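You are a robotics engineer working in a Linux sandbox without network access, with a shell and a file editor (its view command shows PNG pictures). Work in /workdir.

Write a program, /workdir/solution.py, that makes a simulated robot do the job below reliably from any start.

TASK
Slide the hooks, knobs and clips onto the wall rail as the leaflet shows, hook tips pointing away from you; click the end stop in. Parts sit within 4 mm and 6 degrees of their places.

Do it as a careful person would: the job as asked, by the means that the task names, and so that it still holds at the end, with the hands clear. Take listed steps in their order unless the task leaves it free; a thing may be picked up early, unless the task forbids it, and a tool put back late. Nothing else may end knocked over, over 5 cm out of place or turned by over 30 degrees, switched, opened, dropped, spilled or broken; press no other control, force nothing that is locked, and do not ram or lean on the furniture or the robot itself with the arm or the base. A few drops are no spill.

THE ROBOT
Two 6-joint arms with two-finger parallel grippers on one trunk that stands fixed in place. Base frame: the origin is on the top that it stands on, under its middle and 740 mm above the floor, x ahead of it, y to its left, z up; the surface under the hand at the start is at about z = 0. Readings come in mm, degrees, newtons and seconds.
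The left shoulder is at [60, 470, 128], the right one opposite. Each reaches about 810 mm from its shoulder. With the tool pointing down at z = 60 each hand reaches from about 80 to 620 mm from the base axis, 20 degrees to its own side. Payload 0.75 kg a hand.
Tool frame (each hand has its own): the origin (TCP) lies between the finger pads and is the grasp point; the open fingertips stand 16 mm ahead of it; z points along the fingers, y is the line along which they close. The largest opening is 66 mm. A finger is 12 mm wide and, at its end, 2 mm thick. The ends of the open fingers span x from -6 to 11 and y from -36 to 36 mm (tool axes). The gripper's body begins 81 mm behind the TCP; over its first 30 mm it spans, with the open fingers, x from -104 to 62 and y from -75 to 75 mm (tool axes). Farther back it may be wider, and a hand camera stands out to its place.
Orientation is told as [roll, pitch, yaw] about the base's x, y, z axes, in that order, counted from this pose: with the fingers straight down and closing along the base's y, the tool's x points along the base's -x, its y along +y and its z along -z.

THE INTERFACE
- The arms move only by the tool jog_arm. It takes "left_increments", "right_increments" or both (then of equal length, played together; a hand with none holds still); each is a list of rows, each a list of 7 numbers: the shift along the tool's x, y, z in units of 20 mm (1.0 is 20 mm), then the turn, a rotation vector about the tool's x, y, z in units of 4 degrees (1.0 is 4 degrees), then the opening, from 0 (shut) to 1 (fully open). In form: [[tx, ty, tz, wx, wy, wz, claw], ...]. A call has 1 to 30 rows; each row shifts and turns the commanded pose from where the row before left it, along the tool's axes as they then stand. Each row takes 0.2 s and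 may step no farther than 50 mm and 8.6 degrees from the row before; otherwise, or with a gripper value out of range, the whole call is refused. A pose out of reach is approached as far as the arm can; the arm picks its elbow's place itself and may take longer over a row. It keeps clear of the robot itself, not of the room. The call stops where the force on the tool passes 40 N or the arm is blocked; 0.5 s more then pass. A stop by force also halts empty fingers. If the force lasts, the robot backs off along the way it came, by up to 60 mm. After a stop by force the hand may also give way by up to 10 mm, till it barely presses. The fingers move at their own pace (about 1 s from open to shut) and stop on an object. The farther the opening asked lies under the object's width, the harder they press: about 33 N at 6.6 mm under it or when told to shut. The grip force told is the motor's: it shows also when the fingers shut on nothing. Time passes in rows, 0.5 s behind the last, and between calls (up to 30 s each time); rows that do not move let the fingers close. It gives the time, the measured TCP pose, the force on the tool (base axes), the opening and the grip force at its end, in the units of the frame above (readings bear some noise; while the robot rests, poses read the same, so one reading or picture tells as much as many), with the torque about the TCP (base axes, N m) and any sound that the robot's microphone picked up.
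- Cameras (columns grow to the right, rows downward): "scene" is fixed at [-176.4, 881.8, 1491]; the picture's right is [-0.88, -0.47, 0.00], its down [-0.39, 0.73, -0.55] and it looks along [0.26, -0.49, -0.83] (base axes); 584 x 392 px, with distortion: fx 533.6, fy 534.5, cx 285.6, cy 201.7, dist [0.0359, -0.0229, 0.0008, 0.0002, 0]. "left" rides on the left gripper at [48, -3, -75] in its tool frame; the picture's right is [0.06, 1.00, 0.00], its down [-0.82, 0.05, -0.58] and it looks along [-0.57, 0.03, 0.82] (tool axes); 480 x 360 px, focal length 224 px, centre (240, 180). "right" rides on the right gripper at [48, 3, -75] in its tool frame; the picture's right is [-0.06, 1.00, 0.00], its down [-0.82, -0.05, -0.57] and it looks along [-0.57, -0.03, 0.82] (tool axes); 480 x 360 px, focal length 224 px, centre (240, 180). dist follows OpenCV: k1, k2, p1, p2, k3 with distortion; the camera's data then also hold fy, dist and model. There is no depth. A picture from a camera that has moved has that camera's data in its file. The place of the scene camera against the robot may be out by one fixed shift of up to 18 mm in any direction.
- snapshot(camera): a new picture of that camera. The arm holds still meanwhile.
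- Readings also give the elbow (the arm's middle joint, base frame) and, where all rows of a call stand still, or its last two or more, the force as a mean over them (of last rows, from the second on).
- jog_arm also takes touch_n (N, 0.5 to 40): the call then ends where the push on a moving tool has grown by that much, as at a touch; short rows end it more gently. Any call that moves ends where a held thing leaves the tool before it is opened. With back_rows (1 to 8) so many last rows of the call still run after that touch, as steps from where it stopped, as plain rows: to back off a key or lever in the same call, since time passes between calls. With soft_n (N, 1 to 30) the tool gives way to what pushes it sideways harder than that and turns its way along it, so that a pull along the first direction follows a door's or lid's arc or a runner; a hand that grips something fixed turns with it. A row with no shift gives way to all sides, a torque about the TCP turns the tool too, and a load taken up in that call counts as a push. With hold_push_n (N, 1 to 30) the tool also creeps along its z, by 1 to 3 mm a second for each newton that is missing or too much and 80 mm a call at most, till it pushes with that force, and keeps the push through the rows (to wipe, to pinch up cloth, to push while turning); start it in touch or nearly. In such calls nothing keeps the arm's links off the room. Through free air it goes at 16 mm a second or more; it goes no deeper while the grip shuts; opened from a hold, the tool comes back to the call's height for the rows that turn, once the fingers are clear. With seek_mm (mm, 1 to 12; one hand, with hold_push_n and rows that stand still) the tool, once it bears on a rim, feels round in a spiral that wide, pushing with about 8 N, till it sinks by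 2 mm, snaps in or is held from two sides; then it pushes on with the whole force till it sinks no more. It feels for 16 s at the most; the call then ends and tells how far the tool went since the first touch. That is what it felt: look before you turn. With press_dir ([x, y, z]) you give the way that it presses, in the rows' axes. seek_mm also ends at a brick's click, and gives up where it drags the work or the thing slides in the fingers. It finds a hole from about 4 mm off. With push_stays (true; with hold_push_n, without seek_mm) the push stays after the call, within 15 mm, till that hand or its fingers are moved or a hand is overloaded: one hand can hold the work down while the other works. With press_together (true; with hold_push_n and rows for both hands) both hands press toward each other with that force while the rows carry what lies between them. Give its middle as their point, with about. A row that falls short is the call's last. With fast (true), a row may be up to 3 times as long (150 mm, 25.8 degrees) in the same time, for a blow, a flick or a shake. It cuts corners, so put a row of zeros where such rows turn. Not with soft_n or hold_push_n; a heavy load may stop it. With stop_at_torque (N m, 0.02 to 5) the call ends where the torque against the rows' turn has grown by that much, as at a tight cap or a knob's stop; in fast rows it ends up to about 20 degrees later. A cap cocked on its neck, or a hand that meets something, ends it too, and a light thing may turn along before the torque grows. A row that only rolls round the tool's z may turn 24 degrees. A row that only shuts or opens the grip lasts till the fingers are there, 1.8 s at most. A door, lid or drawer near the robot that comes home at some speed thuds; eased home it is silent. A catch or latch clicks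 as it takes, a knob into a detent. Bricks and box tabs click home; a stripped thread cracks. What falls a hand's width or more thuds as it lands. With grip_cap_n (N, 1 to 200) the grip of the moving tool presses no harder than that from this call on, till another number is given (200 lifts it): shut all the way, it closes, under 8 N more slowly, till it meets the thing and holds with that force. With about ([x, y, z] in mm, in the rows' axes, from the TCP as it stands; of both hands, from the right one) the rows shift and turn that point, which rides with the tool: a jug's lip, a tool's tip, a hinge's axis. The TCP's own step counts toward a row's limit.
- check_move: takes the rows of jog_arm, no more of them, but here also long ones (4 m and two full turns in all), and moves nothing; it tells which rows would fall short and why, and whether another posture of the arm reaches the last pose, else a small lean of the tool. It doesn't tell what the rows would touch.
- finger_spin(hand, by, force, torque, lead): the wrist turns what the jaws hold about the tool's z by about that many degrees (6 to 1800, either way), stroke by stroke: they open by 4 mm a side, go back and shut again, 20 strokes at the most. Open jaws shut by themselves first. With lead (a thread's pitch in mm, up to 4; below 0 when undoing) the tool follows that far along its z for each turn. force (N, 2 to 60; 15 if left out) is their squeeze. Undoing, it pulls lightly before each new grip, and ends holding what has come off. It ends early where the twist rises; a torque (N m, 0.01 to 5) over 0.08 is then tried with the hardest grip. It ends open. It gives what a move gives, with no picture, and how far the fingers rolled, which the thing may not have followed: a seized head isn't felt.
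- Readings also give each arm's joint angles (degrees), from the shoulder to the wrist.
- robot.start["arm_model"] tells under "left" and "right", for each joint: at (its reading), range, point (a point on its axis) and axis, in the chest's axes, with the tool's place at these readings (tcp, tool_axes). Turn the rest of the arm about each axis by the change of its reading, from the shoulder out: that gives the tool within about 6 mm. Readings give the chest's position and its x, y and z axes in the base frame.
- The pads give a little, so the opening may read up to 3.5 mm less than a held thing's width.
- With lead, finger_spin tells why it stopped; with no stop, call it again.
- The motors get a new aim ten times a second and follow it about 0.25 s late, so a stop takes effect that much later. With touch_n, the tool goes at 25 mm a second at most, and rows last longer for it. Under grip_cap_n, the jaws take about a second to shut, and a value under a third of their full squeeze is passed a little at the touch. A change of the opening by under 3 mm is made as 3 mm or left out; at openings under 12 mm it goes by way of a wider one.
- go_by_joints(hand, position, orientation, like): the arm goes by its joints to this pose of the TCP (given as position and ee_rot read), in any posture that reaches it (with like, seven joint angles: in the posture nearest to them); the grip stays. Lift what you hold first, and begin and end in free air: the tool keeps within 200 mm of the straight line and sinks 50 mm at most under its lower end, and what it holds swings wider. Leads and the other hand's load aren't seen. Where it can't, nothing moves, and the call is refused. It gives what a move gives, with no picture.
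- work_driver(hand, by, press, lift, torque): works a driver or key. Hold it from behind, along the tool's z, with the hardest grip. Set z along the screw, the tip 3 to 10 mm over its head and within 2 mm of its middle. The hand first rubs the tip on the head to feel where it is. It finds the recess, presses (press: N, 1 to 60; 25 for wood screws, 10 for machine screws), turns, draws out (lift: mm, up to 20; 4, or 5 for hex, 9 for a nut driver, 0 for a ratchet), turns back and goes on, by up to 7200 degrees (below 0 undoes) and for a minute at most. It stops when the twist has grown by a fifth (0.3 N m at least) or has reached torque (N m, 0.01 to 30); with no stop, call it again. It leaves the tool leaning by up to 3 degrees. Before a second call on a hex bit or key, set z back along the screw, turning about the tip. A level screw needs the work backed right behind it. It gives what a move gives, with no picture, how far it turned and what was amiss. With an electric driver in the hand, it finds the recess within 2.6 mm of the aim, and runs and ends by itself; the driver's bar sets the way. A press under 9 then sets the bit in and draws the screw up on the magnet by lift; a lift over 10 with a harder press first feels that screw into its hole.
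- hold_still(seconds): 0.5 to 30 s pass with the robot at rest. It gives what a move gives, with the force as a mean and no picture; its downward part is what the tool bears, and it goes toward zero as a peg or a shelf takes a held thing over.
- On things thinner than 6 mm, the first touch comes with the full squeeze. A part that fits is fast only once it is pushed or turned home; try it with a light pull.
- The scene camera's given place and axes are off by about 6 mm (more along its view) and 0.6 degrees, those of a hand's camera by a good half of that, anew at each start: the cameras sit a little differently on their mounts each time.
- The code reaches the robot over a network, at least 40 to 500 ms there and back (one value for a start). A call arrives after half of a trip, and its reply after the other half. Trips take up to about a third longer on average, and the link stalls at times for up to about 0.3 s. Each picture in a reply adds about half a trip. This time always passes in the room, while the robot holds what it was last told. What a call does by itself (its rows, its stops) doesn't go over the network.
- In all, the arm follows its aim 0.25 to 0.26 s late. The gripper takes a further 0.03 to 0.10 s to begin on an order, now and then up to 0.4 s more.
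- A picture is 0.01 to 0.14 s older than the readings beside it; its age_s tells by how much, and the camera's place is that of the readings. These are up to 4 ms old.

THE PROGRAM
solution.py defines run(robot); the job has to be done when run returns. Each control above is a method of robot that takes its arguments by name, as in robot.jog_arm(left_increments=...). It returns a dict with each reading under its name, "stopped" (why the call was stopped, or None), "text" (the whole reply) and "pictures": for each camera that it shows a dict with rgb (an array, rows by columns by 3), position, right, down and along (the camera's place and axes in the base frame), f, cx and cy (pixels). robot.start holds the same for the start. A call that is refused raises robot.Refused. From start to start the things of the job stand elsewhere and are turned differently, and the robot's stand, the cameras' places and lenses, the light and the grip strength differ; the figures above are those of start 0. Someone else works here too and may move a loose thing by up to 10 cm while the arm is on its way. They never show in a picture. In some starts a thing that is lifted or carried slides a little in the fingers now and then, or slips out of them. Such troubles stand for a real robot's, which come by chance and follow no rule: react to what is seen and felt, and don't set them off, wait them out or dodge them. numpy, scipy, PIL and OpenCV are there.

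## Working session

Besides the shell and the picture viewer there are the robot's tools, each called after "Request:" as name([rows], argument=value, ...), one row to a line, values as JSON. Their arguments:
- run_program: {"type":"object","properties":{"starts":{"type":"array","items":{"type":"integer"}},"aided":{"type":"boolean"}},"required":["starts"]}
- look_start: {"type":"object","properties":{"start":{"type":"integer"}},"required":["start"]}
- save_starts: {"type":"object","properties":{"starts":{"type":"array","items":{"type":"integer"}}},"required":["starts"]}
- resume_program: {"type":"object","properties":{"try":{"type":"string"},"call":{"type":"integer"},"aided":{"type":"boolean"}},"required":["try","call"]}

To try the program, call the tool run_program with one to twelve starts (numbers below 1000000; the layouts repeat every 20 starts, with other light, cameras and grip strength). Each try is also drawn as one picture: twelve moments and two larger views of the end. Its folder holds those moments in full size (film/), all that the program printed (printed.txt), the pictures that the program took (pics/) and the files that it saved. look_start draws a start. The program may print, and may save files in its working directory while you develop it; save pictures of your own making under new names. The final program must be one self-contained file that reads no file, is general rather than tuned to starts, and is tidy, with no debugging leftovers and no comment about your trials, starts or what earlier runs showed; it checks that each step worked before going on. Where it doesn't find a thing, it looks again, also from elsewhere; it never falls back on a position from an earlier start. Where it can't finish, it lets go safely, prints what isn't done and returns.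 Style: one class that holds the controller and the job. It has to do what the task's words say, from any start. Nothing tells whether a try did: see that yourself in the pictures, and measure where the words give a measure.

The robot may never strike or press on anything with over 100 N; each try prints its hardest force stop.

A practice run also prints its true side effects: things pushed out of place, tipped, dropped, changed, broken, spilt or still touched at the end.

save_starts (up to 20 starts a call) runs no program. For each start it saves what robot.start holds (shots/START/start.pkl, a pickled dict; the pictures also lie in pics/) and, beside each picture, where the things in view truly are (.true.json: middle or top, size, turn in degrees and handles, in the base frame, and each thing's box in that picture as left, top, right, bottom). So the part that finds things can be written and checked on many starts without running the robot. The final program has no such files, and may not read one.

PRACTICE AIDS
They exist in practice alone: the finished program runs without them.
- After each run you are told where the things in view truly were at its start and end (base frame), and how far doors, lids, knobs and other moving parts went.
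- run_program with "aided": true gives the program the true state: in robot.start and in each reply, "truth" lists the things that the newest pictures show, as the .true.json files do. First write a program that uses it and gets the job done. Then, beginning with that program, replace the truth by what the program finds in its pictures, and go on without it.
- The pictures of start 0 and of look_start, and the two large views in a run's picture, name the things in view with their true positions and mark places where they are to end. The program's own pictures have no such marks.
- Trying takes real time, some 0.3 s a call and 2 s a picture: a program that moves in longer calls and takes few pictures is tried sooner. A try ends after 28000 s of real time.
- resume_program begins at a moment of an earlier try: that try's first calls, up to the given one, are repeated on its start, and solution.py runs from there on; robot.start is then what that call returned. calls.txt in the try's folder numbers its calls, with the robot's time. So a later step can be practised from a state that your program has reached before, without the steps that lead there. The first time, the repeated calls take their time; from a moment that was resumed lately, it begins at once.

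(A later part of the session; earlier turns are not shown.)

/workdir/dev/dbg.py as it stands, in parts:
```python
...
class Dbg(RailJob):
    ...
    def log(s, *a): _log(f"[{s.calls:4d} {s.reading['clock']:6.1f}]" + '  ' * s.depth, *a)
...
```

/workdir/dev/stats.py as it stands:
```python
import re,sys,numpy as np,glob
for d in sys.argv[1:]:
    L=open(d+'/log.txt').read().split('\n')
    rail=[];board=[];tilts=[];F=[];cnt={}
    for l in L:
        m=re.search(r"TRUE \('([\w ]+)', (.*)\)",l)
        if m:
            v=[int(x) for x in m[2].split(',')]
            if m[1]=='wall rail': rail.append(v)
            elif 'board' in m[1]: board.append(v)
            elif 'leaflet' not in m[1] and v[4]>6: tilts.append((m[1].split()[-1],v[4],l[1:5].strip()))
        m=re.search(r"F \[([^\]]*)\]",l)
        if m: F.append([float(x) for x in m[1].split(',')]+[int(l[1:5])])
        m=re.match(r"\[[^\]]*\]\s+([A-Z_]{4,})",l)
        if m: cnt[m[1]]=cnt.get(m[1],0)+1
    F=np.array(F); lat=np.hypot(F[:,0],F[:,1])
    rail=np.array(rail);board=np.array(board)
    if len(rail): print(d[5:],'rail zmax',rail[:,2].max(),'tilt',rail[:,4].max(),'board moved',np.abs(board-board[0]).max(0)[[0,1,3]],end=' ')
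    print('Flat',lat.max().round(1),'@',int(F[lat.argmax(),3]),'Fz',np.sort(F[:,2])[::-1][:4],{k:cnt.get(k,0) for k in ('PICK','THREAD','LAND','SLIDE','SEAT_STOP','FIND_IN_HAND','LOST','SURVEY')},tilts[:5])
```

Request:
run_program(starts=[10,11,12,13,14,15,16,17,18,19,20,21], aided=true)

```text
start 10: the program ran to its end; ended at 805 s after 629 calls; force stops 0; side effects: none; picture: runs/019_start10/film.png
truly, at the start (base frame, mm): broom clip middle [455.0, 270.0, 48.0], turned -90.0 degrees; sliding hook middle [292.0, -220.0, 47.0], turned -90.0 degrees; sliding knob middle [310.0, 345.0, 43.0], turned -90.0 degrees; sliding hook middle [387.0, -295.0, 47.0], turned -90.0 degrees; broom clip middle [310.0, 270.0, 48.0], turned -90.0 degrees; sliding hook middle [387.0, -220.0, 47.0], turned -90.0 degrees; sliding knob middle [290.0, -295.0, 43.0], turned -90.0 degrees; sliding hook middle [457.0, 345.0, 47.0], turned -90.0 degrees; end stop middle [475.0, -257.0, 30.0], turned -90.0 degrees; wall rail middle [375.0, 25.0, 31.0], turned -90.0 degrees; hook rail jig board middle [375.0, 25.0, 17.0], turned -90.0 degrees; hook rail leaflet middle [640.0, 25.0, 133.0], turned -90.0 degrees
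truly, at the end (base frame, mm): broom clip middle [375.0, 26.0, 53.0], turned -90.0 degrees; sliding hook middle [378.0, 64.0, 52.0], turned -90.0 degrees; sliding knob middle [375.0, 96.0, 48.0], turned -90.0 degrees; sliding hook middle [378.0, -12.0, 52.0], turned -90.0 degrees; broom clip middle [375.0, 166.0, 53.0], turned -90.0 degrees; sliding hook middle [377.0, 128.0, 52.0], turned -90.0 degrees; sliding knob middle [376.0, -44.0, 48.0], turned -90.0 degrees; sliding hook middle [378.0, -77.0, 52.0], turned -90.0 degrees; end stop middle [376.0, -118.0, 31.0], turned -90.0 degrees; folded yellow t-shirt middle [315.0, -522.0, 31.0], turned -89.0 degrees; folded yellow t-shirt middle [325.0, -518.0, 10.0], turned -91.0 degrees; yellow t-shirt middle [610.0, -516.0, 28.0], its own corners (two of the hem, then the upper outer ends) [[547.0, -498.0, 2.0], [576.0, -585.0, 2.0], [606.0, -612.0, 1.0], [566.0, -433.0, 1.0]], the middle of its top edge [710.0, -537.0, 2.0], 20% lying open; wall rail middle [376.0, 26.0, 31.0], turned -90.0 degrees; hook rail jig board middle [375.0, 26.0, 17.0], turned -90.0 degrees
Trying again: the clip isn't where it was
Done: all parts are on the rail and the end stop has clicked in.

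start 11: the program ran to its end; ended at 870 s after 689 calls; force stops 0; side effects: none; picture: runs/019_start11/film.png
truly, at the start (base frame, mm): broom clip middle [455.0, 320.0, 48.0], turned -90.0 degrees; sliding hook middle [292.0, -170.0, 47.0], turned -90.0 degrees; sliding knob middle [310.0, 395.0, 43.0], turned -90.0 degrees; sliding hook middle [387.0, -245.0, 47.0], turned -90.0 degrees; broom clip middle [310.0, 320.0, 48.0], turned -90.0 degrees; sliding hook middle [387.0, -170.0, 47.0], turned -90.0 degrees; sliding knob middle [290.0, -245.0, 43.0], turned -90.0 degrees; sliding hook middle [457.0, 395.0, 47.0], turned -90.0 degrees; end stop middle [475.0, -207.0, 30.0], turned -90.0 degrees; wall rail middle [375.0, 75.0, 31.0], turned -90.0 degrees; hook rail jig board middle [375.0, 75.0, 17.0], turned -90.0 degrees; hook rail leaflet middle [640.0, 75.0, 133.0], turned -90.0 degrees
truly, at the end (base frame, mm): broom clip middle [374.0, 75.0, 53.0], turned -90.0 degrees; sliding hook middle [377.0, 113.0, 52.0], turned -90.0 degrees; sliding knob middle [374.0, 145.0, 48.0], turned -90.0 degrees; sliding hook middle [377.0, -27.0, 52.0], turned -90.0 degrees; broom clip middle [375.0, 215.0, 53.0], turned -90.0 degrees; sliding hook middle [377.0, 177.0, 52.0], turned -90.0 degrees; sliding knob middle [375.0, 5.0, 48.0], turned -90.0 degrees; sliding hook middle [377.0, 37.0, 52.0], turned -90.0 degrees; end stop middle [375.0, -69.0, 31.0], turned -90.0 degrees; folded yellow t-shirt middle [315.0, -472.0, 31.0], turned -89.0 degrees; folded yellow t-shirt middle [325.0, -468.0, 10.0], turned -91.0 degrees; wall rail middle [375.0, 75.0, 31.0], turned -90.0 degrees; yellow t-shirt middle [610.0, -466.0, 28.0],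 its own corners (two of the hem, then the upper outer ends) [[547.0, -448.0, 2.0], [576.0, -535.0, 2.0], [606.0, -562.0, 1.0], [566.0, -384.0, 1.0]], the middle of its top edge [710.0, -487.0, 2.0], 20% lying open; hook rail jig board middle [375.0, 75.0, 17.0], turned -90.0 degrees; hook rail leaflet middle [640.0, 75.0, 133.0], turned -90.0 degrees
Done: all parts are on the rail and the end stop has clicked in.

start 12: the program ran to its end; ended at 785 s after 594 calls; force stops 0; side effects: none; picture: runs/019_start12/film.png
truly, at the start (base frame, mm): broom clip middle [455.0, 320.0, 48.0], turned -90.0 degrees; sliding hook middle [292.0, -170.0, 47.0], turned -90.0 degrees; sliding knob middle [310.0, 395.0, 43.0], turned -90.0 degrees; sliding hook middle [387.0, -245.0, 47.0], turned -90.0 degrees; broom clip middle [310.0, 320.0, 48.0], turned -90.0 degrees; sliding hook middle [387.0, -170.0, 47.0], turned -90.0 degrees; sliding knob middle [290.0, -245.0, 43.0], turned -90.0 degrees; sliding hook middle [457.0, 395.0, 47.0], turned -90.0 degrees; end stop middle [475.0, -207.0, 30.0], turned -90.0 degrees; wall rail middle [375.0, 75.0, 31.0], turned -90.0 degrees; hook rail jig board middle [375.0, 75.0, 17.0], turned -90.0 degrees; hook rail leaflet middle [640.0, 75.0, 133.0], turned -90.0 degrees
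truly, at the end (base frame, mm): broom clip middle [375.0, 75.0, 53.0], turned -90.0 degrees; sliding hook middle [377.0, 113.0, 52.0], turned -90.0 degrees; sliding knob middle [374.0, 145.0, 48.0], turned -90.0 degrees; sliding hook middle [377.0, 37.0, 52.0], turned -90.0 degrees; broom clip middle [374.0, 215.0, 53.0], turned -90.0 degrees; sliding hook middle [377.0, 177.0, 52.0], turned -90.0 degrees; sliding knob middle [376.0, 5.0, 48.0], turned -90.0 degrees; sliding hook middle [378.0, -27.0, 52.0], turned -90.0 degrees; end stop middle [375.0, -68.0, 31.0], turned -90.0 degrees; folded yellow t-shirt middle [315.0, -472.0, 31.0], turned -89.0 degrees; folded yellow t-shirt middle [325.0, -468.0, 10.0], turned -91.0 degrees; wall rail middle [375.0, 75.0, 31.0], turned -90.0 degrees; yellow t-shirt middle [610.0, -466.0, 28.0], its own corners (two of the hem, then the upper outer ends) [[547.0, -448.0, 2.0], [576.0, -535.0, 2.0], [606.0, -562.0, 1.0], [566.0, -384.0, 1.0]], the middle of its top edge [710.0, -487.0, 2.0], 20% lying open; hook rail jig board middle [375.0, 75.0, 17.0], turned -90.0 degrees; hook rail leaflet middle [640.0, 75.0, 133.0], turned -90.0 degrees
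Trying again: the hook isn't where it was
Done: all parts are on the rail and the end stop has clicked in.

start 13: the program ran to its end; ended at 865 s after 670 calls; force stops 0; side effects: none; picture: runs/019_start13/film.png
truly, at the start (base frame, mm): broom clip middle [455.0, 320.0, 48.0], turned -90.0 degrees; sliding hook middle [292.0, -170.0, 47.0], turned -90.0 degrees; sliding knob middle [310.0, 395.0, 43.0], turned -90.0 degrees; sliding hook middle [387.0, -245.0, 47.0], turned -90.0 degrees; broom clip middle [310.0, 320.0, 48.0], turned -90.0 degrees; sliding hook middle [387.0, -170.0, 47.0], turned -90.0 degrees; sliding knob middle [290.0, -245.0, 43.0], turned -90.0 degrees; sliding hook middle [457.0, 395.0, 47.0], turned -90.0 degrees; end stop middle [475.0, -207.0, 30.0], turned -90.0 degrees; wall rail middle [375.0, 75.0, 31.0], turned -90.0 degrees; hook rail jig board middle [375.0, 75.0, 17.0], turned -90.0 degrees; hook rail leaflet middle [640.0, 75.0, 133.0], turned -90.0 degrees
truly, at the end (base frame, mm): broom clip middle [375.0, 75.0, 53.0], turned -90.0 degrees; sliding hook middle [377.0, 113.0, 52.0], turned -90.0 degrees; sliding knob middle [374.0, 145.0, 48.0], turned -90.0 degrees; sliding hook middle [377.0, 37.0, 52.0], turned -90.0 degrees; broom clip middle [374.0, 215.0, 53.0], turned -90.0 degrees; sliding hook middle [377.0, 177.0, 52.0], turned -90.0 degrees; sliding knob middle [376.0, 5.0, 48.0], turned -90.0 degrees; sliding hook middle [377.0, -28.0, 52.0], turned -90.0 degrees; end stop middle [375.0, -69.0, 31.0], turned -90.0 degrees; folded yellow t-shirt middle [315.0, -472.0, 31.0], turned -89.0 degrees; folded yellow t-shirt middle [325.0, -468.0, 10.0], turned -91.0 degrees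; wall rail middle [375.0, 75.0, 31.0], turned -90.0 degrees; yellow t-shirt middle [610.0, -466.0, 28.0], its own corners (two of the hem, then the upper outer ends) [[547.0, -448.0, 2.0], [576.0, -535.0, 2.0], [606.0, -562.0, 1.0], [566.0, -384.0, 1.0]], the middle of its top edge [710.0, -487.0, 2.0], 20% lying open; hook rail jig board middle [375.0, 75.0, 17.0], turned -90.0 degrees; hook rail leaflet middle [640.0, 75.0, 133.0], turned -90.0 degrees
Done: all parts are on the rail and the end stop has clicked in.

start 14: the program ran to its end; ended at 900 s after 631 calls; force stops 0; side effects: none; picture: runs/019_start14/film.png
truly, at the start (base frame, mm): broom clip middle [455.0, 320.0, 48.0], turned -90.0 degrees; sliding hook middle [292.0, -170.0, 47.0], turned -90.0 degrees; sliding knob middle [310.0, 395.0, 43.0], turned -90.0 degrees; sliding hook middle [387.0, -245.0, 47.0], turned -90.0 degrees; broom clip middle [310.0, 320.0, 48.0], turned -90.0 degrees; sliding hook middle [387.0, -170.0, 47.0], turned -90.0 degrees; sliding knob middle [290.0, -245.0, 43.0], turned -90.0 degrees; sliding hook middle [457.0, 395.0, 47.0], turned -90.0 degrees; end stop middle [475.0, -207.0, 30.0], turned -90.0 degrees; wall rail middle [375.0, 75.0, 31.0], turned -90.0 degrees; hook rail jig board middle [375.0, 75.0, 17.0], turned -90.0 degrees; hook rail leaflet middle [640.0, 75.0, 133.0], turned -90.0 degrees; folded yellow t-shirt middle [315.0, -472.0, 31.0], turned -89.0 degrees; folded yellow t-shirt middle [325.0, -468.0, 10.0], turned -91.0 degrees
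truly, at the end (base frame, mm): broom clip middle [376.0, 76.0, 53.0], turned -90.0 degrees; sliding hook middle [377.0, 114.0, 52.0], turned -90.0 degrees; sliding knob middle [375.0, 146.0, 48.0], turned -90.0 degrees; sliding hook middle [378.0, 38.0, 52.0], turned -90.0 degrees; broom clip middle [374.0, 216.0, 53.0], turned -90.0 degrees; sliding hook middle [377.0, 178.0, 52.0], turned -90.0 degrees; sliding knob middle [376.0, 6.0, 48.0], turned -90.0 degrees; sliding hook middle [378.0, -27.0, 52.0], turned -90.0 degrees; end stop middle [376.0, -68.0, 31.0], turned -90.0 degrees; folded yellow t-shirt middle [315.0, -472.0, 31.0], turned -89.0 degrees; folded yellow t-shirt middle [325.0, -468.0, 10.0], turned -91.0 degrees; wall rail middle [375.0, 76.0, 31.0], turned -90.0 degrees; yellow t-shirt middle [610.0, -466.0, 28.0], its own corners (two of the hem, then the upper outer ends) [[547.0, -448.0, 2.0], [576.0, -535.0, 2.0], [606.0, -562.0, 1.0], [566.0, -383.0, 1.0]], the middle of its top edge [710.0, -487.0, 2.0], 20% lying open; hook rail jig board middle [375.0, 75.0, 17.0], turned -90.0 degrees; hook rail leaflet middle [640.0, 75.0, 133.0], turned -90.0 degrees
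Done: all parts are on the rail and the end stop has clicked in.

start 15: the program ran to its end; ended at 895 s after 678 calls; force stops 0; side effects: none; picture: runs/019_start15/film.png
truly, at the start (base frame, mm): broom clip middle [455.0, 320.0, 48.0], turned -90.0 degrees; sliding hook middle [292.0, -170.0, 47.0], turned -90.0 degrees; sliding knob middle [310.0, 395.0, 43.0], turned -90.0 degrees; sliding hook middle [387.0, -245.0, 47.0], turned -90.0 degrees; broom clip middle [310.0, 320.0, 48.0], turned -90.0 degrees; sliding hook middle [387.0, -170.0, 47.0], turned -90.0 degrees; sliding knob middle [290.0, -245.0, 43.0], turned -90.0 degrees; sliding hook middle [457.0, 395.0, 47.0], turned -90.0 degrees; end stop middle [475.0, -207.0, 30.0], turned -90.0 degrees; wall rail middle [375.0, 75.0, 31.0], turned -90.0 degrees; hook rail jig board middle [375.0, 75.0, 17.0], turned -90.0 degrees; hook rail leaflet middle [640.0, 75.0, 133.0], turned -90.0 degrees
truly, at the end (base frame, mm): broom clip middle [374.0, 75.0, 53.0], turned -90.0 degrees; sliding hook middle [377.0, 113.0, 52.0], turned -90.0 degrees; sliding knob middle [374.0, 145.0, 48.0], turned -90.0 degrees; sliding hook middle [377.0, 37.0, 52.0], turned -90.0 degrees; broom clip middle [374.0, 216.0, 53.0], turned -90.0 degrees; sliding hook middle [377.0, 178.0, 52.0], turned -90.0 degrees; sliding knob middle [374.0, 5.0, 48.0], turned -90.0 degrees; sliding hook middle [377.0, -27.0, 52.0], turned -90.0 degrees; end stop middle [375.0, -68.0, 31.0], turned -90.0 degrees; folded yellow t-shirt middle [315.0, -472.0, 31.0], turned -89.0 degrees; folded yellow t-shirt middle [325.0, -468.0, 10.0], turned -91.0 degrees; wall rail middle [375.0, 76.0, 31.0],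 turned -90.0 degrees; yellow t-shirt middle [610.0, -466.0, 28.0], its own corners (two of the hem, then the upper outer ends) [[547.0, -448.0, 2.0], [576.0, -535.0, 2.0], [606.0, -562.0, 1.0], [566.0, -384.0, 1.0]], the middle of its top edge [710.0, -487.0, 2.0], 20% lying open; hook rail jig board middle [375.0, 76.0, 17.0], turned -90.0 degrees; hook rail leaflet middle [640.0, 75.0, 133.0], turned -90.0 degrees
Trying again: the knob isn't where it was
Done: all parts are on the rail and the end stop has clicked in.

start 16: the program ran to its end; ended at 920 s after 639 calls; force stops 0; side effects: none; picture: runs/019_start16/film.png
truly, at the start (base frame, mm): broom clip middle [455.0, 320.0, 48.0], turned -90.0 degrees; sliding hook middle [292.0, -170.0, 47.0], turned -90.0 degrees; sliding knob middle [310.0, 395.0, 43.0], turned -90.0 degrees; sliding hook middle [387.0, -245.0, 47.0], turned -90.0 degrees; broom clip middle [310.0, 320.0, 48.0], turned -90.0 degrees; sliding hook middle [387.0, -170.0, 47.0], turned -90.0 degrees; sliding knob middle [290.0, -245.0, 43.0], turned -90.0 degrees; sliding hook middle [457.0, 395.0, 47.0], turned -90.0 degrees; end stop middle [475.0, -207.0, 30.0], turned -90.0 degrees; wall rail middle [375.0, 75.0, 31.0], turned -90.0 degrees; hook rail jig board middle [375.0, 75.0, 17.0], turned -90.0 degrees; hook rail leaflet middle [640.0, 75.0, 133.0], turned -90.0 degrees
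truly, at the end (base frame, mm): broom clip middle [375.0, 76.0, 53.0], turned -90.0 degrees; sliding hook middle [377.0, 114.0, 52.0], turned -90.0 degrees; sliding knob middle [375.0, 146.0, 48.0], turned -90.0 degrees; sliding hook middle [377.0, 38.0, 52.0], turned -90.0 degrees; broom clip middle [375.0, 216.0, 53.0], turned -90.0 degrees; sliding hook middle [377.0, 178.0, 52.0], turned -90.0 degrees; sliding knob middle [375.0, 6.0, 48.0], turned -90.0 degrees; sliding hook middle [377.0, -27.0, 52.0], turned -90.0 degrees; end stop middle [375.0, -68.0, 31.0], turned -90.0 degrees; folded yellow t-shirt middle [315.0, -472.0, 31.0], turned -89.0 degrees; folded yellow t-shirt middle [325.0, -468.0, 10.0], turned -91.0 degrees; wall rail middle [375.0, 76.0, 31.0], turned -90.0 degrees; yellow t-shirt middle [610.0, -466.0, 28.0], its own corners (two of the hem, then the upper outer ends) [[547.0, -448.0, 2.0], [576.0, -535.0, 2.0], [606.0, -562.0, 1.0], [566.0, -383.0, 1.0]], the middle of its top edge [710.0, -487.0, 2.0], 20% lying open; hook rail jig board middle [375.0, 76.0, 17.0], turned -90.0 degrees; hook rail leaflet middle [640.0, 75.0, 133.0], turned -90.0 degrees
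Done: all parts are on the rail and the end stop has clicked in.

start 17: the program ran to its end; ended at 930 s after 626 calls; force stops 0; side effects: none; picture: runs/019_start17/film.png
truly, at the start (base frame, mm): broom clip middle [455.0, 320.0, 48.0], turned -90.0 degrees; sliding hook middle [292.0, -170.0, 47.0], turned -90.0 degrees; sliding knob middle [310.0, 395.0, 43.0], turned -90.0 degrees; sliding hook middle [387.0, -245.0, 47.0], turned -90.0 degrees; broom clip middle [310.0, 320.0, 48.0], turned -90.0 degrees; sliding hook middle [387.0, -170.0, 47.0], turned -90.0 degrees; sliding knob middle [290.0, -245.0, 43.0], turned -90.0 degrees; sliding hook middle [457.0, 395.0, 47.0], turned -90.0 degrees; end stop middle [475.0, -207.0, 30.0], turned -90.0 degrees; wall rail middle [375.0, 75.0, 31.0], turned -90.0 degrees; hook rail jig board middle [375.0, 75.0, 17.0], turned -90.0 degrees; hook rail leaflet middle [640.0, 75.0, 133.0], turned -90.0 degrees
truly, at the end (base frame, mm): broom clip middle [375.0, 76.0, 53.0], turned -90.0 degrees; sliding hook middle [377.0, 114.0, 52.0], turned -90.0 degrees; sliding knob middle [375.0, 146.0, 48.0], turned -90.0 degrees; sliding hook middle [378.0, 38.0, 52.0], turned -90.0 degrees; broom clip middle [374.0, 216.0, 53.0], turned -90.0 degrees; sliding hook middle [377.0, 178.0, 52.0], turned -90.0 degrees; sliding knob middle [376.0, 6.0, 48.0], turned -90.0 degrees; sliding hook middle [379.0, -26.0, 52.0], turned -90.0 degrees; end stop middle [376.0, -68.0, 31.0], turned -90.0 degrees; folded yellow t-shirt middle [315.0, -472.0, 31.0], turned -89.0 degrees; folded yellow t-shirt middle [325.0, -468.0, 10.0], turned -91.0 degrees; wall rail middle [375.0, 76.0, 31.0],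 turned -90.0 degrees; yellow t-shirt middle [610.0, -466.0, 28.0], its own corners (two of the hem, then the upper outer ends) [[547.0, -448.0, 2.0], [576.0, -535.0, 2.0], [606.0, -562.0, 1.0], [566.0, -383.0, 1.0]], the middle of its top edge [710.0, -487.0, 2.0], 20% lying open; hook rail jig board middle [375.0, 75.0, 17.0], turned -90.0 degrees; hook rail leaflet middle [640.0, 75.0, 133.0], turned -90.0 degrees
Done: all parts are on the rail and the end stop has clicked in.

start 18: the program ran to its end; ended at 871 s after 650 calls; force stops 0; side effects: none; picture: runs/019_start18/film.png
truly, at the start (base frame, mm): broom clip middle [455.0, 320.0, 48.0], turned -90.0 degrees; sliding hook middle [292.0, -170.0, 47.0], turned -90.0 degrees; sliding knob middle [310.0, 395.0, 43.0], turned -90.0 degrees; sliding hook middle [387.0, -245.0, 47.0], turned -90.0 degrees; broom clip middle [310.0, 320.0, 48.0], turned -90.0 degrees; sliding hook middle [387.0, -170.0, 47.0], turned -90.0 degrees; sliding knob middle [290.0, -245.0, 43.0], turned -90.0 degrees; sliding hook middle [457.0, 395.0, 47.0], turned -90.0 degrees; end stop middle [475.0, -207.0, 30.0], turned -90.0 degrees; wall rail middle [375.0, 75.0, 31.0], turned -90.0 degrees; hook rail jig board middle [375.0, 75.0, 17.0], turned -90.0 degrees; hook rail leaflet middle [640.0, 75.0, 133.0], turned -90.0 degrees
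truly, at the end (base frame, mm): broom clip middle [375.0, 75.0, 53.0], turned -90.0 degrees; sliding hook middle [377.0, 113.0, 52.0], turned -90.0 degrees; sliding knob middle [375.0, 145.0, 48.0], turned -90.0 degrees; sliding hook middle [377.0, 37.0, 52.0], turned -90.0 degrees; broom clip middle [374.0, 215.0, 53.0], turned -90.0 degrees; sliding hook middle [377.0, 177.0, 52.0], turned -90.0 degrees; sliding knob middle [375.0, 5.0, 48.0], turned -90.0 degrees; sliding hook middle [378.0, -27.0, 52.0], turned -90.0 degrees; end stop middle [376.0, -68.0, 31.0], turned -90.0 degrees; folded yellow t-shirt middle [315.0, -472.0, 31.0], turned -89.0 degrees; folded yellow t-shirt middle [325.0, -468.0, 10.0], turned -91.0 degrees; wall rail middle [375.0, 75.0, 31.0], turned -90.0 degrees; yellow t-shirt middle [610.0, -466.0, 28.0], its own corners (two of the hem, then the upper outer ends) [[547.0, -448.0, 2.0], [576.0, -535.0, 2.0], [606.0, -562.0, 1.0], [566.0, -384.0, 1.0]], the middle of its top edge [710.0, -487.0, 2.0], 20% lying open; hook rail jig board middle [375.0, 75.0, 17.0], turned -90.0 degrees; hook rail leaflet middle [640.0, 75.0, 133.0], turned -90.0 degrees
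Trying again: the knob isn't gripped across its base
Done: all parts are on the rail and the end stop has clicked in.

start 19: the program ran to its end; ended at 1031 s after 599 calls; force stops 0; side effects: none; picture: runs/019_start19/film.png
truly, at the start (base frame, mm): broom clip middle [455.0, 320.0, 48.0], turned -90.0 degrees; sliding hook middle [292.0, -170.0, 47.0], turned -90.0 degrees; sliding knob middle [310.0, 395.0, 43.0], turned -90.0 degrees; sliding hook middle [387.0, -245.0, 47.0], turned -90.0 degrees; broom clip middle [310.0, 320.0, 48.0], turned -90.0 degrees; sliding hook middle [387.0, -170.0, 47.0], turned -90.0 degrees; sliding knob middle [290.0, -245.0, 43.0], turned -90.0 degrees; sliding hook middle [457.0, 395.0, 47.0], turned -90.0 degrees; end stop middle [475.0, -207.0, 30.0], turned -90.0 degrees; wall rail middle [375.0, 75.0, 31.0], turned -90.0 degrees; hook rail jig board middle [375.0, 75.0, 17.0], turned -90.0 degrees; hook rail leaflet middle [640.0, 75.0, 133.0], turned -90.0 degrees
truly, at the end (base frame, mm): broom clip middle [375.0, 76.0, 53.0], turned -90.0 degrees; sliding hook middle [377.0, 114.0, 52.0], turned -90.0 degrees; sliding knob middle [375.0, 146.0, 48.0], turned -90.0 degrees; sliding hook middle [377.0, 38.0, 52.0], turned -90.0 degrees; broom clip middle [374.0, 216.0, 53.0], turned -90.0 degrees; sliding hook middle [377.0, 178.0, 52.0], turned -90.0 degrees; sliding knob middle [376.0, 6.0, 48.0], turned -90.0 degrees; sliding hook middle [379.0, -26.0, 52.0], turned -90.0 degrees; end stop middle [376.0, -68.0, 31.0], turned -90.0 degrees; folded yellow t-shirt middle [315.0, -472.0, 31.0], turned -89.0 degrees; folded yellow t-shirt middle [325.0, -468.0, 10.0], turned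 -91.0 degrees; wall rail middle [375.0, 76.0, 31.0], turned -90.0 degrees; yellow t-shirt middle [610.0, -466.0, 28.0], its own corners (two of the hem, then the upper outer ends) [[547.0, -448.0, 2.0], [576.0, -535.0, 2.0], [606.0, -562.0, 1.0], [566.0, -384.0, 1.0]], the middle of its top edge [710.0, -487.0, 2.0], 20% lying open; hook rail jig board middle [375.0, 75.0, 17.0], turned -90.0 degrees; hook rail leaflet middle [640.0, 75.0, 133.0], turned -90.0 degrees
Done: all parts are on the rail and the end stop has clicked in.

start 20: the program ran to its end; ended at 855 s after 629 calls; force stops 0; side effects: none; picture: runs/019_start20/film.png
truly, at the start (base frame, mm): broom clip middle [455.0, 320.0, 48.0], turned -90.0 degrees; sliding hook middle [292.0, -170.0, 47.0], turned -90.0 degrees; sliding knob middle [310.0, 395.0, 43.0], turned -90.0 degrees; sliding hook middle [387.0, -245.0, 47.0], turned -90.0 degrees; broom clip middle [310.0, 320.0, 48.0], turned -90.0 degrees; sliding hook middle [387.0, -170.0, 47.0], turned -90.0 degrees; sliding knob middle [290.0, -245.0, 43.0], turned -90.0 degrees; sliding hook middle [457.0, 395.0, 47.0], turned -90.0 degrees; end stop middle [475.0, -207.0, 30.0], turned -90.0 degrees; wall rail middle [375.0, 75.0, 31.0], turned -90.0 degrees; hook rail jig board middle [375.0, 75.0, 17.0], turned -90.0 degrees; hook rail leaflet middle [648.0, 68.0, 133.0], turned -90.0 degrees
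truly, at the end (base frame, mm): broom clip middle [375.0, 76.0, 53.0], turned -90.0 degrees; sliding hook middle [377.0, 114.0, 52.0], turned -90.0 degrees; sliding knob middle [375.0, 146.0, 48.0], turned -90.0 degrees; sliding hook middle [377.0, 38.0, 52.0], turned -90.0 degrees; broom clip middle [375.0, 216.0, 53.0], turned -90.0 degrees; sliding hook middle [377.0, 178.0, 52.0], turned -90.0 degrees; sliding knob middle [376.0, 6.0, 48.0], turned -90.0 degrees; sliding hook middle [378.0, -26.0, 52.0], turned -90.0 degrees; end stop middle [376.0, -67.0, 31.0], turned -90.0 degrees; folded yellow t-shirt middle [315.0, -472.0, 31.0], turned -89.0 degrees; folded yellow t-shirt middle [325.0, -468.0, 10.0], turned -91.0 degrees; wall rail middle [375.0, 76.0, 31.0], turned -90.0 degrees; yellow t-shirt middle [610.0, -466.0, 28.0], its own corners (two of the hem, then the upper outer ends) [[547.0, -448.0, 2.0], [576.0, -535.0, 2.0], [606.0, -562.0, 1.0], [566.0, -384.0, 1.0]], the middle of its top edge [710.0, -487.0, 2.0], 20% lying open; hook rail jig board middle [375.0, 76.0, 17.0], turned -90.0 degrees
Done: all parts are on the rail and the end stop has clicked in.

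start 21: the program ran to its end; ended at 827 s after 605 calls; force stops 0; side effects: none; picture: runs/019_start21/film.png
truly, at the start (base frame, mm): broom clip middle [455.0, 320.0, 48.0], turned -90.0 degrees; sliding hook middle [292.0, -170.0, 47.0], turned -90.0 degrees; sliding knob middle [310.0, 395.0, 43.0], turned -90.0 degrees; sliding hook middle [387.0, -245.0, 47.0], turned -90.0 degrees; broom clip middle [310.0, 320.0, 48.0], turned -90.0 degrees; sliding hook middle [387.0, -170.0, 47.0], turned -90.0 degrees; sliding knob middle [290.0, -245.0, 43.0], turned -90.0 degrees; sliding hook middle [457.0, 395.0, 47.0], turned -90.0 degrees; end stop middle [475.0, -207.0, 30.0], turned -90.0 degrees; wall rail middle [375.0, 75.0, 31.0], turned -90.0 degrees; hook rail jig board middle [375.0, 75.0, 17.0], turned -90.0 degrees; hook rail leaflet middle [641.0, 128.0, 133.0], turned -90.0 degrees
truly, at the end (base frame, mm): broom clip middle [375.0, 75.0, 53.0], turned -90.0 degrees; sliding hook middle [378.0, 113.0, 52.0], turned -90.0 degrees; sliding knob middle [375.0, 145.0, 48.0], turned -90.0 degrees; sliding hook middle [377.0, 37.0, 52.0], turned -90.0 degrees; broom clip middle [375.0, 215.0, 53.0], turned -90.0 degrees; sliding hook middle [378.0, 177.0, 52.0], turned -90.0 degrees; sliding knob middle [376.0, 5.0, 48.0], turned -90.0 degrees; sliding hook middle [378.0, -27.0, 52.0], turned -90.0 degrees; end stop middle [376.0, -68.0, 31.0], turned -90.0 degrees; folded yellow t-shirt middle [315.0, -472.0, 31.0], turned -89.0 degrees; folded yellow t-shirt middle [325.0, -468.0, 10.0], turned -91.0 degrees; wall rail middle [375.0, 75.0, 31.0], turned -90.0 degrees; yellow t-shirt middle [610.0, -466.0, 28.0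], its own corners (two of the hem, then the upper outer ends) [[547.0, -448.0, 2.0], [576.0, -535.0, 2.0], [606.0, -562.0, 1.0], [566.0, -384.0, 1.0]], the middle of its top edge [710.0, -487.0, 2.0], 20% lying open; hook rail jig board middle [375.0, 75.0, 17.0], turned -90.0 degrees; hook rail leaflet middle [641.0, 128.0, 133.0], turned -90.0 degrees
Done: all parts are on the rail and the end stop has clicked in.
```

```bash
cd /workdir; cp dev/job.py dev/job_v3.py; python dev/stats.py runs/019_*; cat > dev/part.sh <<'E'
#!/bin/bash
awk -v a=$2 -v b=$3 '/^\[/{n=substr($0,2,4)+0} n>=a && n<=b' runs/$1/log.txt | grep -v "${X:-LOOK}" | cut -c1-${W:-150}
E
chmod +x dev/part.sh; grep -n "Trying" -B12 -A22 runs/019_start18/log.txt | cut -c1-170
```

```text
019_start10 rail zmax 31 tilt 0 board moved [0 0 0] Flat 16.1 @ 590 Fz [23.1 17.2 16.  14.5] {'PICK': 19, 'THREAD': 8, 'LAND': 11, 'SLIDE': 13, 'SEAT_STOP': 3, 'FIND_IN_HAND': 0, 'LOST': 1, 'SURVEY': 3} []
019_start11 rail zmax 31 tilt 0 board moved [0 0 0] Flat 12.0 @ 550 Fz [15.1 14.8 14.2 13.3] {'PICK': 19, 'THREAD': 8, 'LAND': 9, 'SLIDE': 14, 'SEAT_STOP': 1, 'FIND_IN_HAND': 0, 'LOST': 1, 'SURVEY': 8} []
019_start12 rail zmax 31 tilt 0 board moved [0 0 0] Flat 12.6 @ 491 Fz [16.9 15.9 14.5 14.1] {'PICK': 20, 'THREAD': 8, 'LAND': 9, 'SLIDE': 14, 'SEAT_STOP': 1, 'FIND_IN_HAND': 0, 'LOST': 1, 'SURVEY': 2} []
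019_start13 rail zmax 31 tilt 0 board moved [0 0 0] Flat 13.3 @ 628 Fz [20.  14.2 13.8 12. ] {'PICK': 21, 'THREAD': 8, 'LAND': 11, 'SLIDE': 16, 'SEAT_STOP': 3, 'FIND_IN_HAND': 0, 'LOST': 0, 'SURVEY': 2} []
019_start14 rail zmax 31 tilt 0 board moved [0 0 0] Flat 15.6 @ 520 Fz [22.3 17.7 13.8 12.7] {'PICK': 19, 'THREAD': 8, 'LAND': 9, 'SLIDE': 14, 'SEAT_STOP': 1, 'FIND_IN_HAND': 0, 'LOST': 0, 'SURVEY': 2} []
019_start15 rail zmax 31 tilt 0 board moved [0 0 0] Flat 16.3 @ 650 Fz [17.3 16.2 14.9 12.9] {'PICK': 21, 'THREAD': 8, 'LAND': 12, 'SLIDE': 15, 'SEAT_STOP': 4, 'FIND_IN_HAND': 0, 'LOST': 1, 'SURVEY': 3} []
019_start16 rail zmax 31 tilt 0 board moved [0 0 0] Flat 17.1 @ 292 Fz [19.4 17.3 14.7 14.6] {'PICK': 20, 'THREAD': 8, 'LAND': 10, 'SLIDE': 15, 'SEAT_STOP': 1, 'FIND_IN_HAND': 0, 'LOST': 0, 'SURVEY': 2} []
019_start17 rail zmax 31 tilt 0 board moved [0 0 0] Flat 14.3 @ 519 Fz [18.1 16.6 13.1 13.1] {'PICK': 20, 'THREAD': 8, 'LAND': 9, 'SLIDE': 15, 'SEAT_STOP': 1, 'FIND_IN_HAND': 0, 'LOST': 0, 'SURVEY': 2} []
019_start18 rail zmax 31 tilt 0 board moved [0 0 0] Flat 12.1 @ 621 Fz [19.2 17.9 15.3 14.7] {'PICK': 20, 'THREAD': 8, 'LAND': 10, 'SLIDE': 14, 'SEAT_STOP': 2, 'FIND_IN_HAND': 1, 'LOST': 0, 'SURVEY': 2} []
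019_start19 rail zmax 31 tilt 0 board moved [0 0 0] Flat 11.1 @ 494 Fz [17.4 14.4 11.5 11. ] {'PICK': 19, 'THREAD': 8, 'LAND': 9, 'SLIDE': 14, 'SEAT_STOP': 1, 'FIND_IN_HAND': 0, 'LOST': 0, 'SURVEY': 2} []
019_start20 rail zmax 31 tilt 0 board moved [0 0 0] Flat 15.1 @ 299 Fz [20.8 18.  15.9 15.1] {'PICK': 19, 'THREAD': 8, 'LAND': 10, 'SLIDE': 14, 'SEAT_STOP': 1, 'FIND_IN_HAND': 0, 'LOST': 0, 'SURVEY': 2} []
019_start21 rail zmax 31 tilt 0 board moved [0 0 0] Flat 14.8 @ 579 Fz [19.5 17.4 15.3 13.1] {'PICK': 19, 'THREAD': 8, 'LAND': 10, 'SLIDE': 14, 'SEAT_STOP': 2, 'FIND_IN_HAND': 0, 'LOST': 0, 'SURVEY': 2} []
306-[ 186  255.5]     move left [-65.5 490.7  60.1] err [-0.2  0.3 -1.8] [-0.3 -0.1 -0.2] F [0.3, 0.4, 0.8] lag [ 0.1 -0.1 -0.4 -0.3  0.4  0.1]
307-[ 187  255.5]     LOOK 75 left 0.11s shift [-0.4  0.1 -0.2  0.   0.  -0. ] jig 1.00 rail 0.00/0 [0.1 0.7 0.1] J [ 4.1 15.  -4.5] fing 0.98 | knob 0.98/1.00 [-65.5 490
308-[ 188  257.7]     move left [-65.5 490.7  25.1] err [-0.5 -0.9  0.2] [-0.2 -0.   0.1] F [0.2, 0.1, 1.2] lag [-0.1 -0.2 -0.2 -0.3  0.   0.1]
309-[ 189  257.7]     LOOK 76 left 0.11s shift [-0.4  0.1 -0.2 -0.1  0.   0.1] jig 1.00 rail 0.00/0 [0.1 0.7 0.1] J [ 4.1 14.9 -4.5] fing 0.90 | knob 0.99/1.00 [-65.3 490
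310-[ 190  259.7]     move left [-65.2 490.8  10.2] err [-0.2  0.8  0.1] [-0.1  0.2  0.1] F [-0.7, -0.3, 1.3] lag [ 0.2 -0.2 -0.2 -0.5 -0.1  0.6]
311-[ 191  259.7]     LOOK 77 left 0.10s shift [-0.6  0.3 -0.   0.  -0.  -0. ] jig 1.00 rail 0.00/0 [0.1 0.7 0.1] J [ 4.1 14.8 -4.5] fing 0.79 | knob 0.92/1.00 [-65.4 490
312-[ 192  261.4]      nudge [-65.4 490.8   5.2] err [ 0.  -0.3  0.1] [-0.2  0.3 -0.4] F [0.8, 1.0, 0.7]
313-[ 194  262.7]     LOOK 78 left 0.08s shift [-0.3  0.1  0.1 -0.  -0.  -0. ] jig 1.00 rail 0.00/0 [0.1 0.7 0.1] J [ 4.1 14.8 -4.5] fing 0.00
314-[ 194  262.7]          held knob 0.81 rail-rel [-65.1 490.3  -0.4   0.8  -0.   -0.2] tips in part [-0.  -0.1  4.5] op 29.4
315-[ 194  262.7]   CARRY left 
316-[ 195  264.6]        TRUE ('sliding knob', 310, 393, 43, -87, 0)
317-[ 195  264.6]     move left [-65.8 490.8  24.5] err [ 1.  -0.9  1.3] [ 0.6 -0.3 -0.1] F [0.1, 0.1, -0.5] lag [-0.3  0.1 -0.1 -0.   0.1 -0.2]
318:Trying again: the knob isn't gripped across its base
319-[ 195  264.6] LET_GO left
320-[ 196  264.6]      FIND_IN_HAND True 0.94 [-63.8 488.3   0.9   1.3  -0.6   1.2] [-0.   1.5 25. ]
321-[ 196  264.6]   RELEASE left
322-[ 199  269.7]   move left [-64.7 489.6  76. ] err [-0.8 -0.2  1.6] [-0.2  0.2 -0. ] F [1.0, -0.8, -1.7] lag [-0.2  0.2  0.  -0.3 -0.4 -0. ]
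323-[ 200  269.7]   LOOK 80 left 0.12s shift [ 0.1  0.2 -0.3  0.2 -0.   0.1] jig 1.00 rail 0.00/0 [0.1 0.7 0.1] J [ 4.1 14.7 -4.5] fing 1.00 | knob 0.95/1.00 [-64.9 488.6
324-[ 200  269.7] LET_GO right
325-[ 200  269.7] ADVANCE knob
326-[ 200  269.7]   PICK left knob [-64.9 488.6   1.8] tips [0. 0. 5.] z axis [  -0.   -0. -100.] y axis [-1.  0.  0.] clearance 81.5
327-[ 201  272.1]     move left [-64.9 488.6  81. ] err [ 0.4  0.9 -1.4] [ 0.   0.1 -0.1] F [-2.5, 1.3, -1.6] lag [ 0.1  0.1 -0.2 -0.4 -0.1  0.2]
328-[ 202  272.1]     LOOK 81 left 0.13s shift [-0.1 -0.  -0.6 -0.  -0.   0. ] jig 1.00 rail 0.00/0 [0.1 0.7 0.1] J [ 4.1 14.7 -4.5] fing 0.97 | knob 0.99/1.00 [-64.8 488
329-[ 203  274.1]     move left [-64.8 488.7  60. ] err [ 0.5  0.3 -1.5] [-0.1  0.2  0.1] F [0.3, -0.7, 1.6] lag [ 0.4 -0.2 -0.3 -0.6  0.2  0.7]
330-[ 204  274.1]     LOOK 82 left 0.11s shift [-0.4  0.4 -0.2  0.1 -0.1 -0. ] jig 1.00 rail 0.00/0 [0.1 0.7 0.1] J [ 4.1 14.6 -4.5] fing 1.00 | knob 0.99/1.00 [-64.8 488
331-[ 205  276.3]     move left [-64.8 488.6  25. ] err [-0.5 -1.6  0.8] [ 0.2 -0.   0.3] F [0.8, -0.1, 1.7] lag [-0.1  0.  -0.3 -0.4  0.2  0.4]
332-[ 206  276.3]     LOOK 83 left 0.10s shift [-0.3  0.1  0.3 -0.  -0.   0. ] jig 1.00 rail 0.00/0 [0.1 0.7 0.1] J [ 4.1 14.6 -4.5] fing 0.90 | knob 0.97/1.00 [-64.8 488
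333-[ 207  278.3]     move left [-64.8 488.8  10.1] err [ 0.9 -0.7  0.6] [0.1 0.  0. ] F [0.0, 0.2, 2.0] lag [-0.2 -0.  -0.  -0.4  0.1  0.4]
334-[ 208  278.3]     LOOK 84 left 0.10s shift [-0.1  0.5 -0.  -0.  -0.   0.1] jig 1.00 rail 0.00/0 [0.1 0.7 0.1] J [ 4.1 14.5 -4.5] fing 0.84 | knob 0.94/1.00 [-64.7 488
335-[ 209  280.1]      nudge [-64.7 488.8   5.1] err [ 0.1 -0.1 -0.6] [-0.1  0.1 -0. ] F [-0.2, -0.3, 1.9]
336-[ 211  281.3]     LOOK 85 left 0.09s shift [-0.1  0.6  0.2  0.  -0.  -0. ] jig 1.00 rail 0.00/0 [0.1 0.7 0.1] J [ 4.1 14.5 -4.5] fing 0.00
337-[ 211  281.3]          held knob 0.83 rail-rel [-64.7 488.2  -0.1   0.7   0.1   2.2] tips in part [-0.1  0.1  4.1] op 29.4
338-[ 211  281.3]   CARRY left 
339-[ 212  283.3]        TRUE ('sliding knob', 309, 394, 65, -87, 1)
340-[ 212  283.3]     move left [-65.4 489.   24.1] err [-0.2  0.6  2.1] [ 0.2 -0.2 -0.3] F [-0.4, -0.4, -2.8] lag [-0.2  0.2  0.  -0.3 -0.2  0. ]
```

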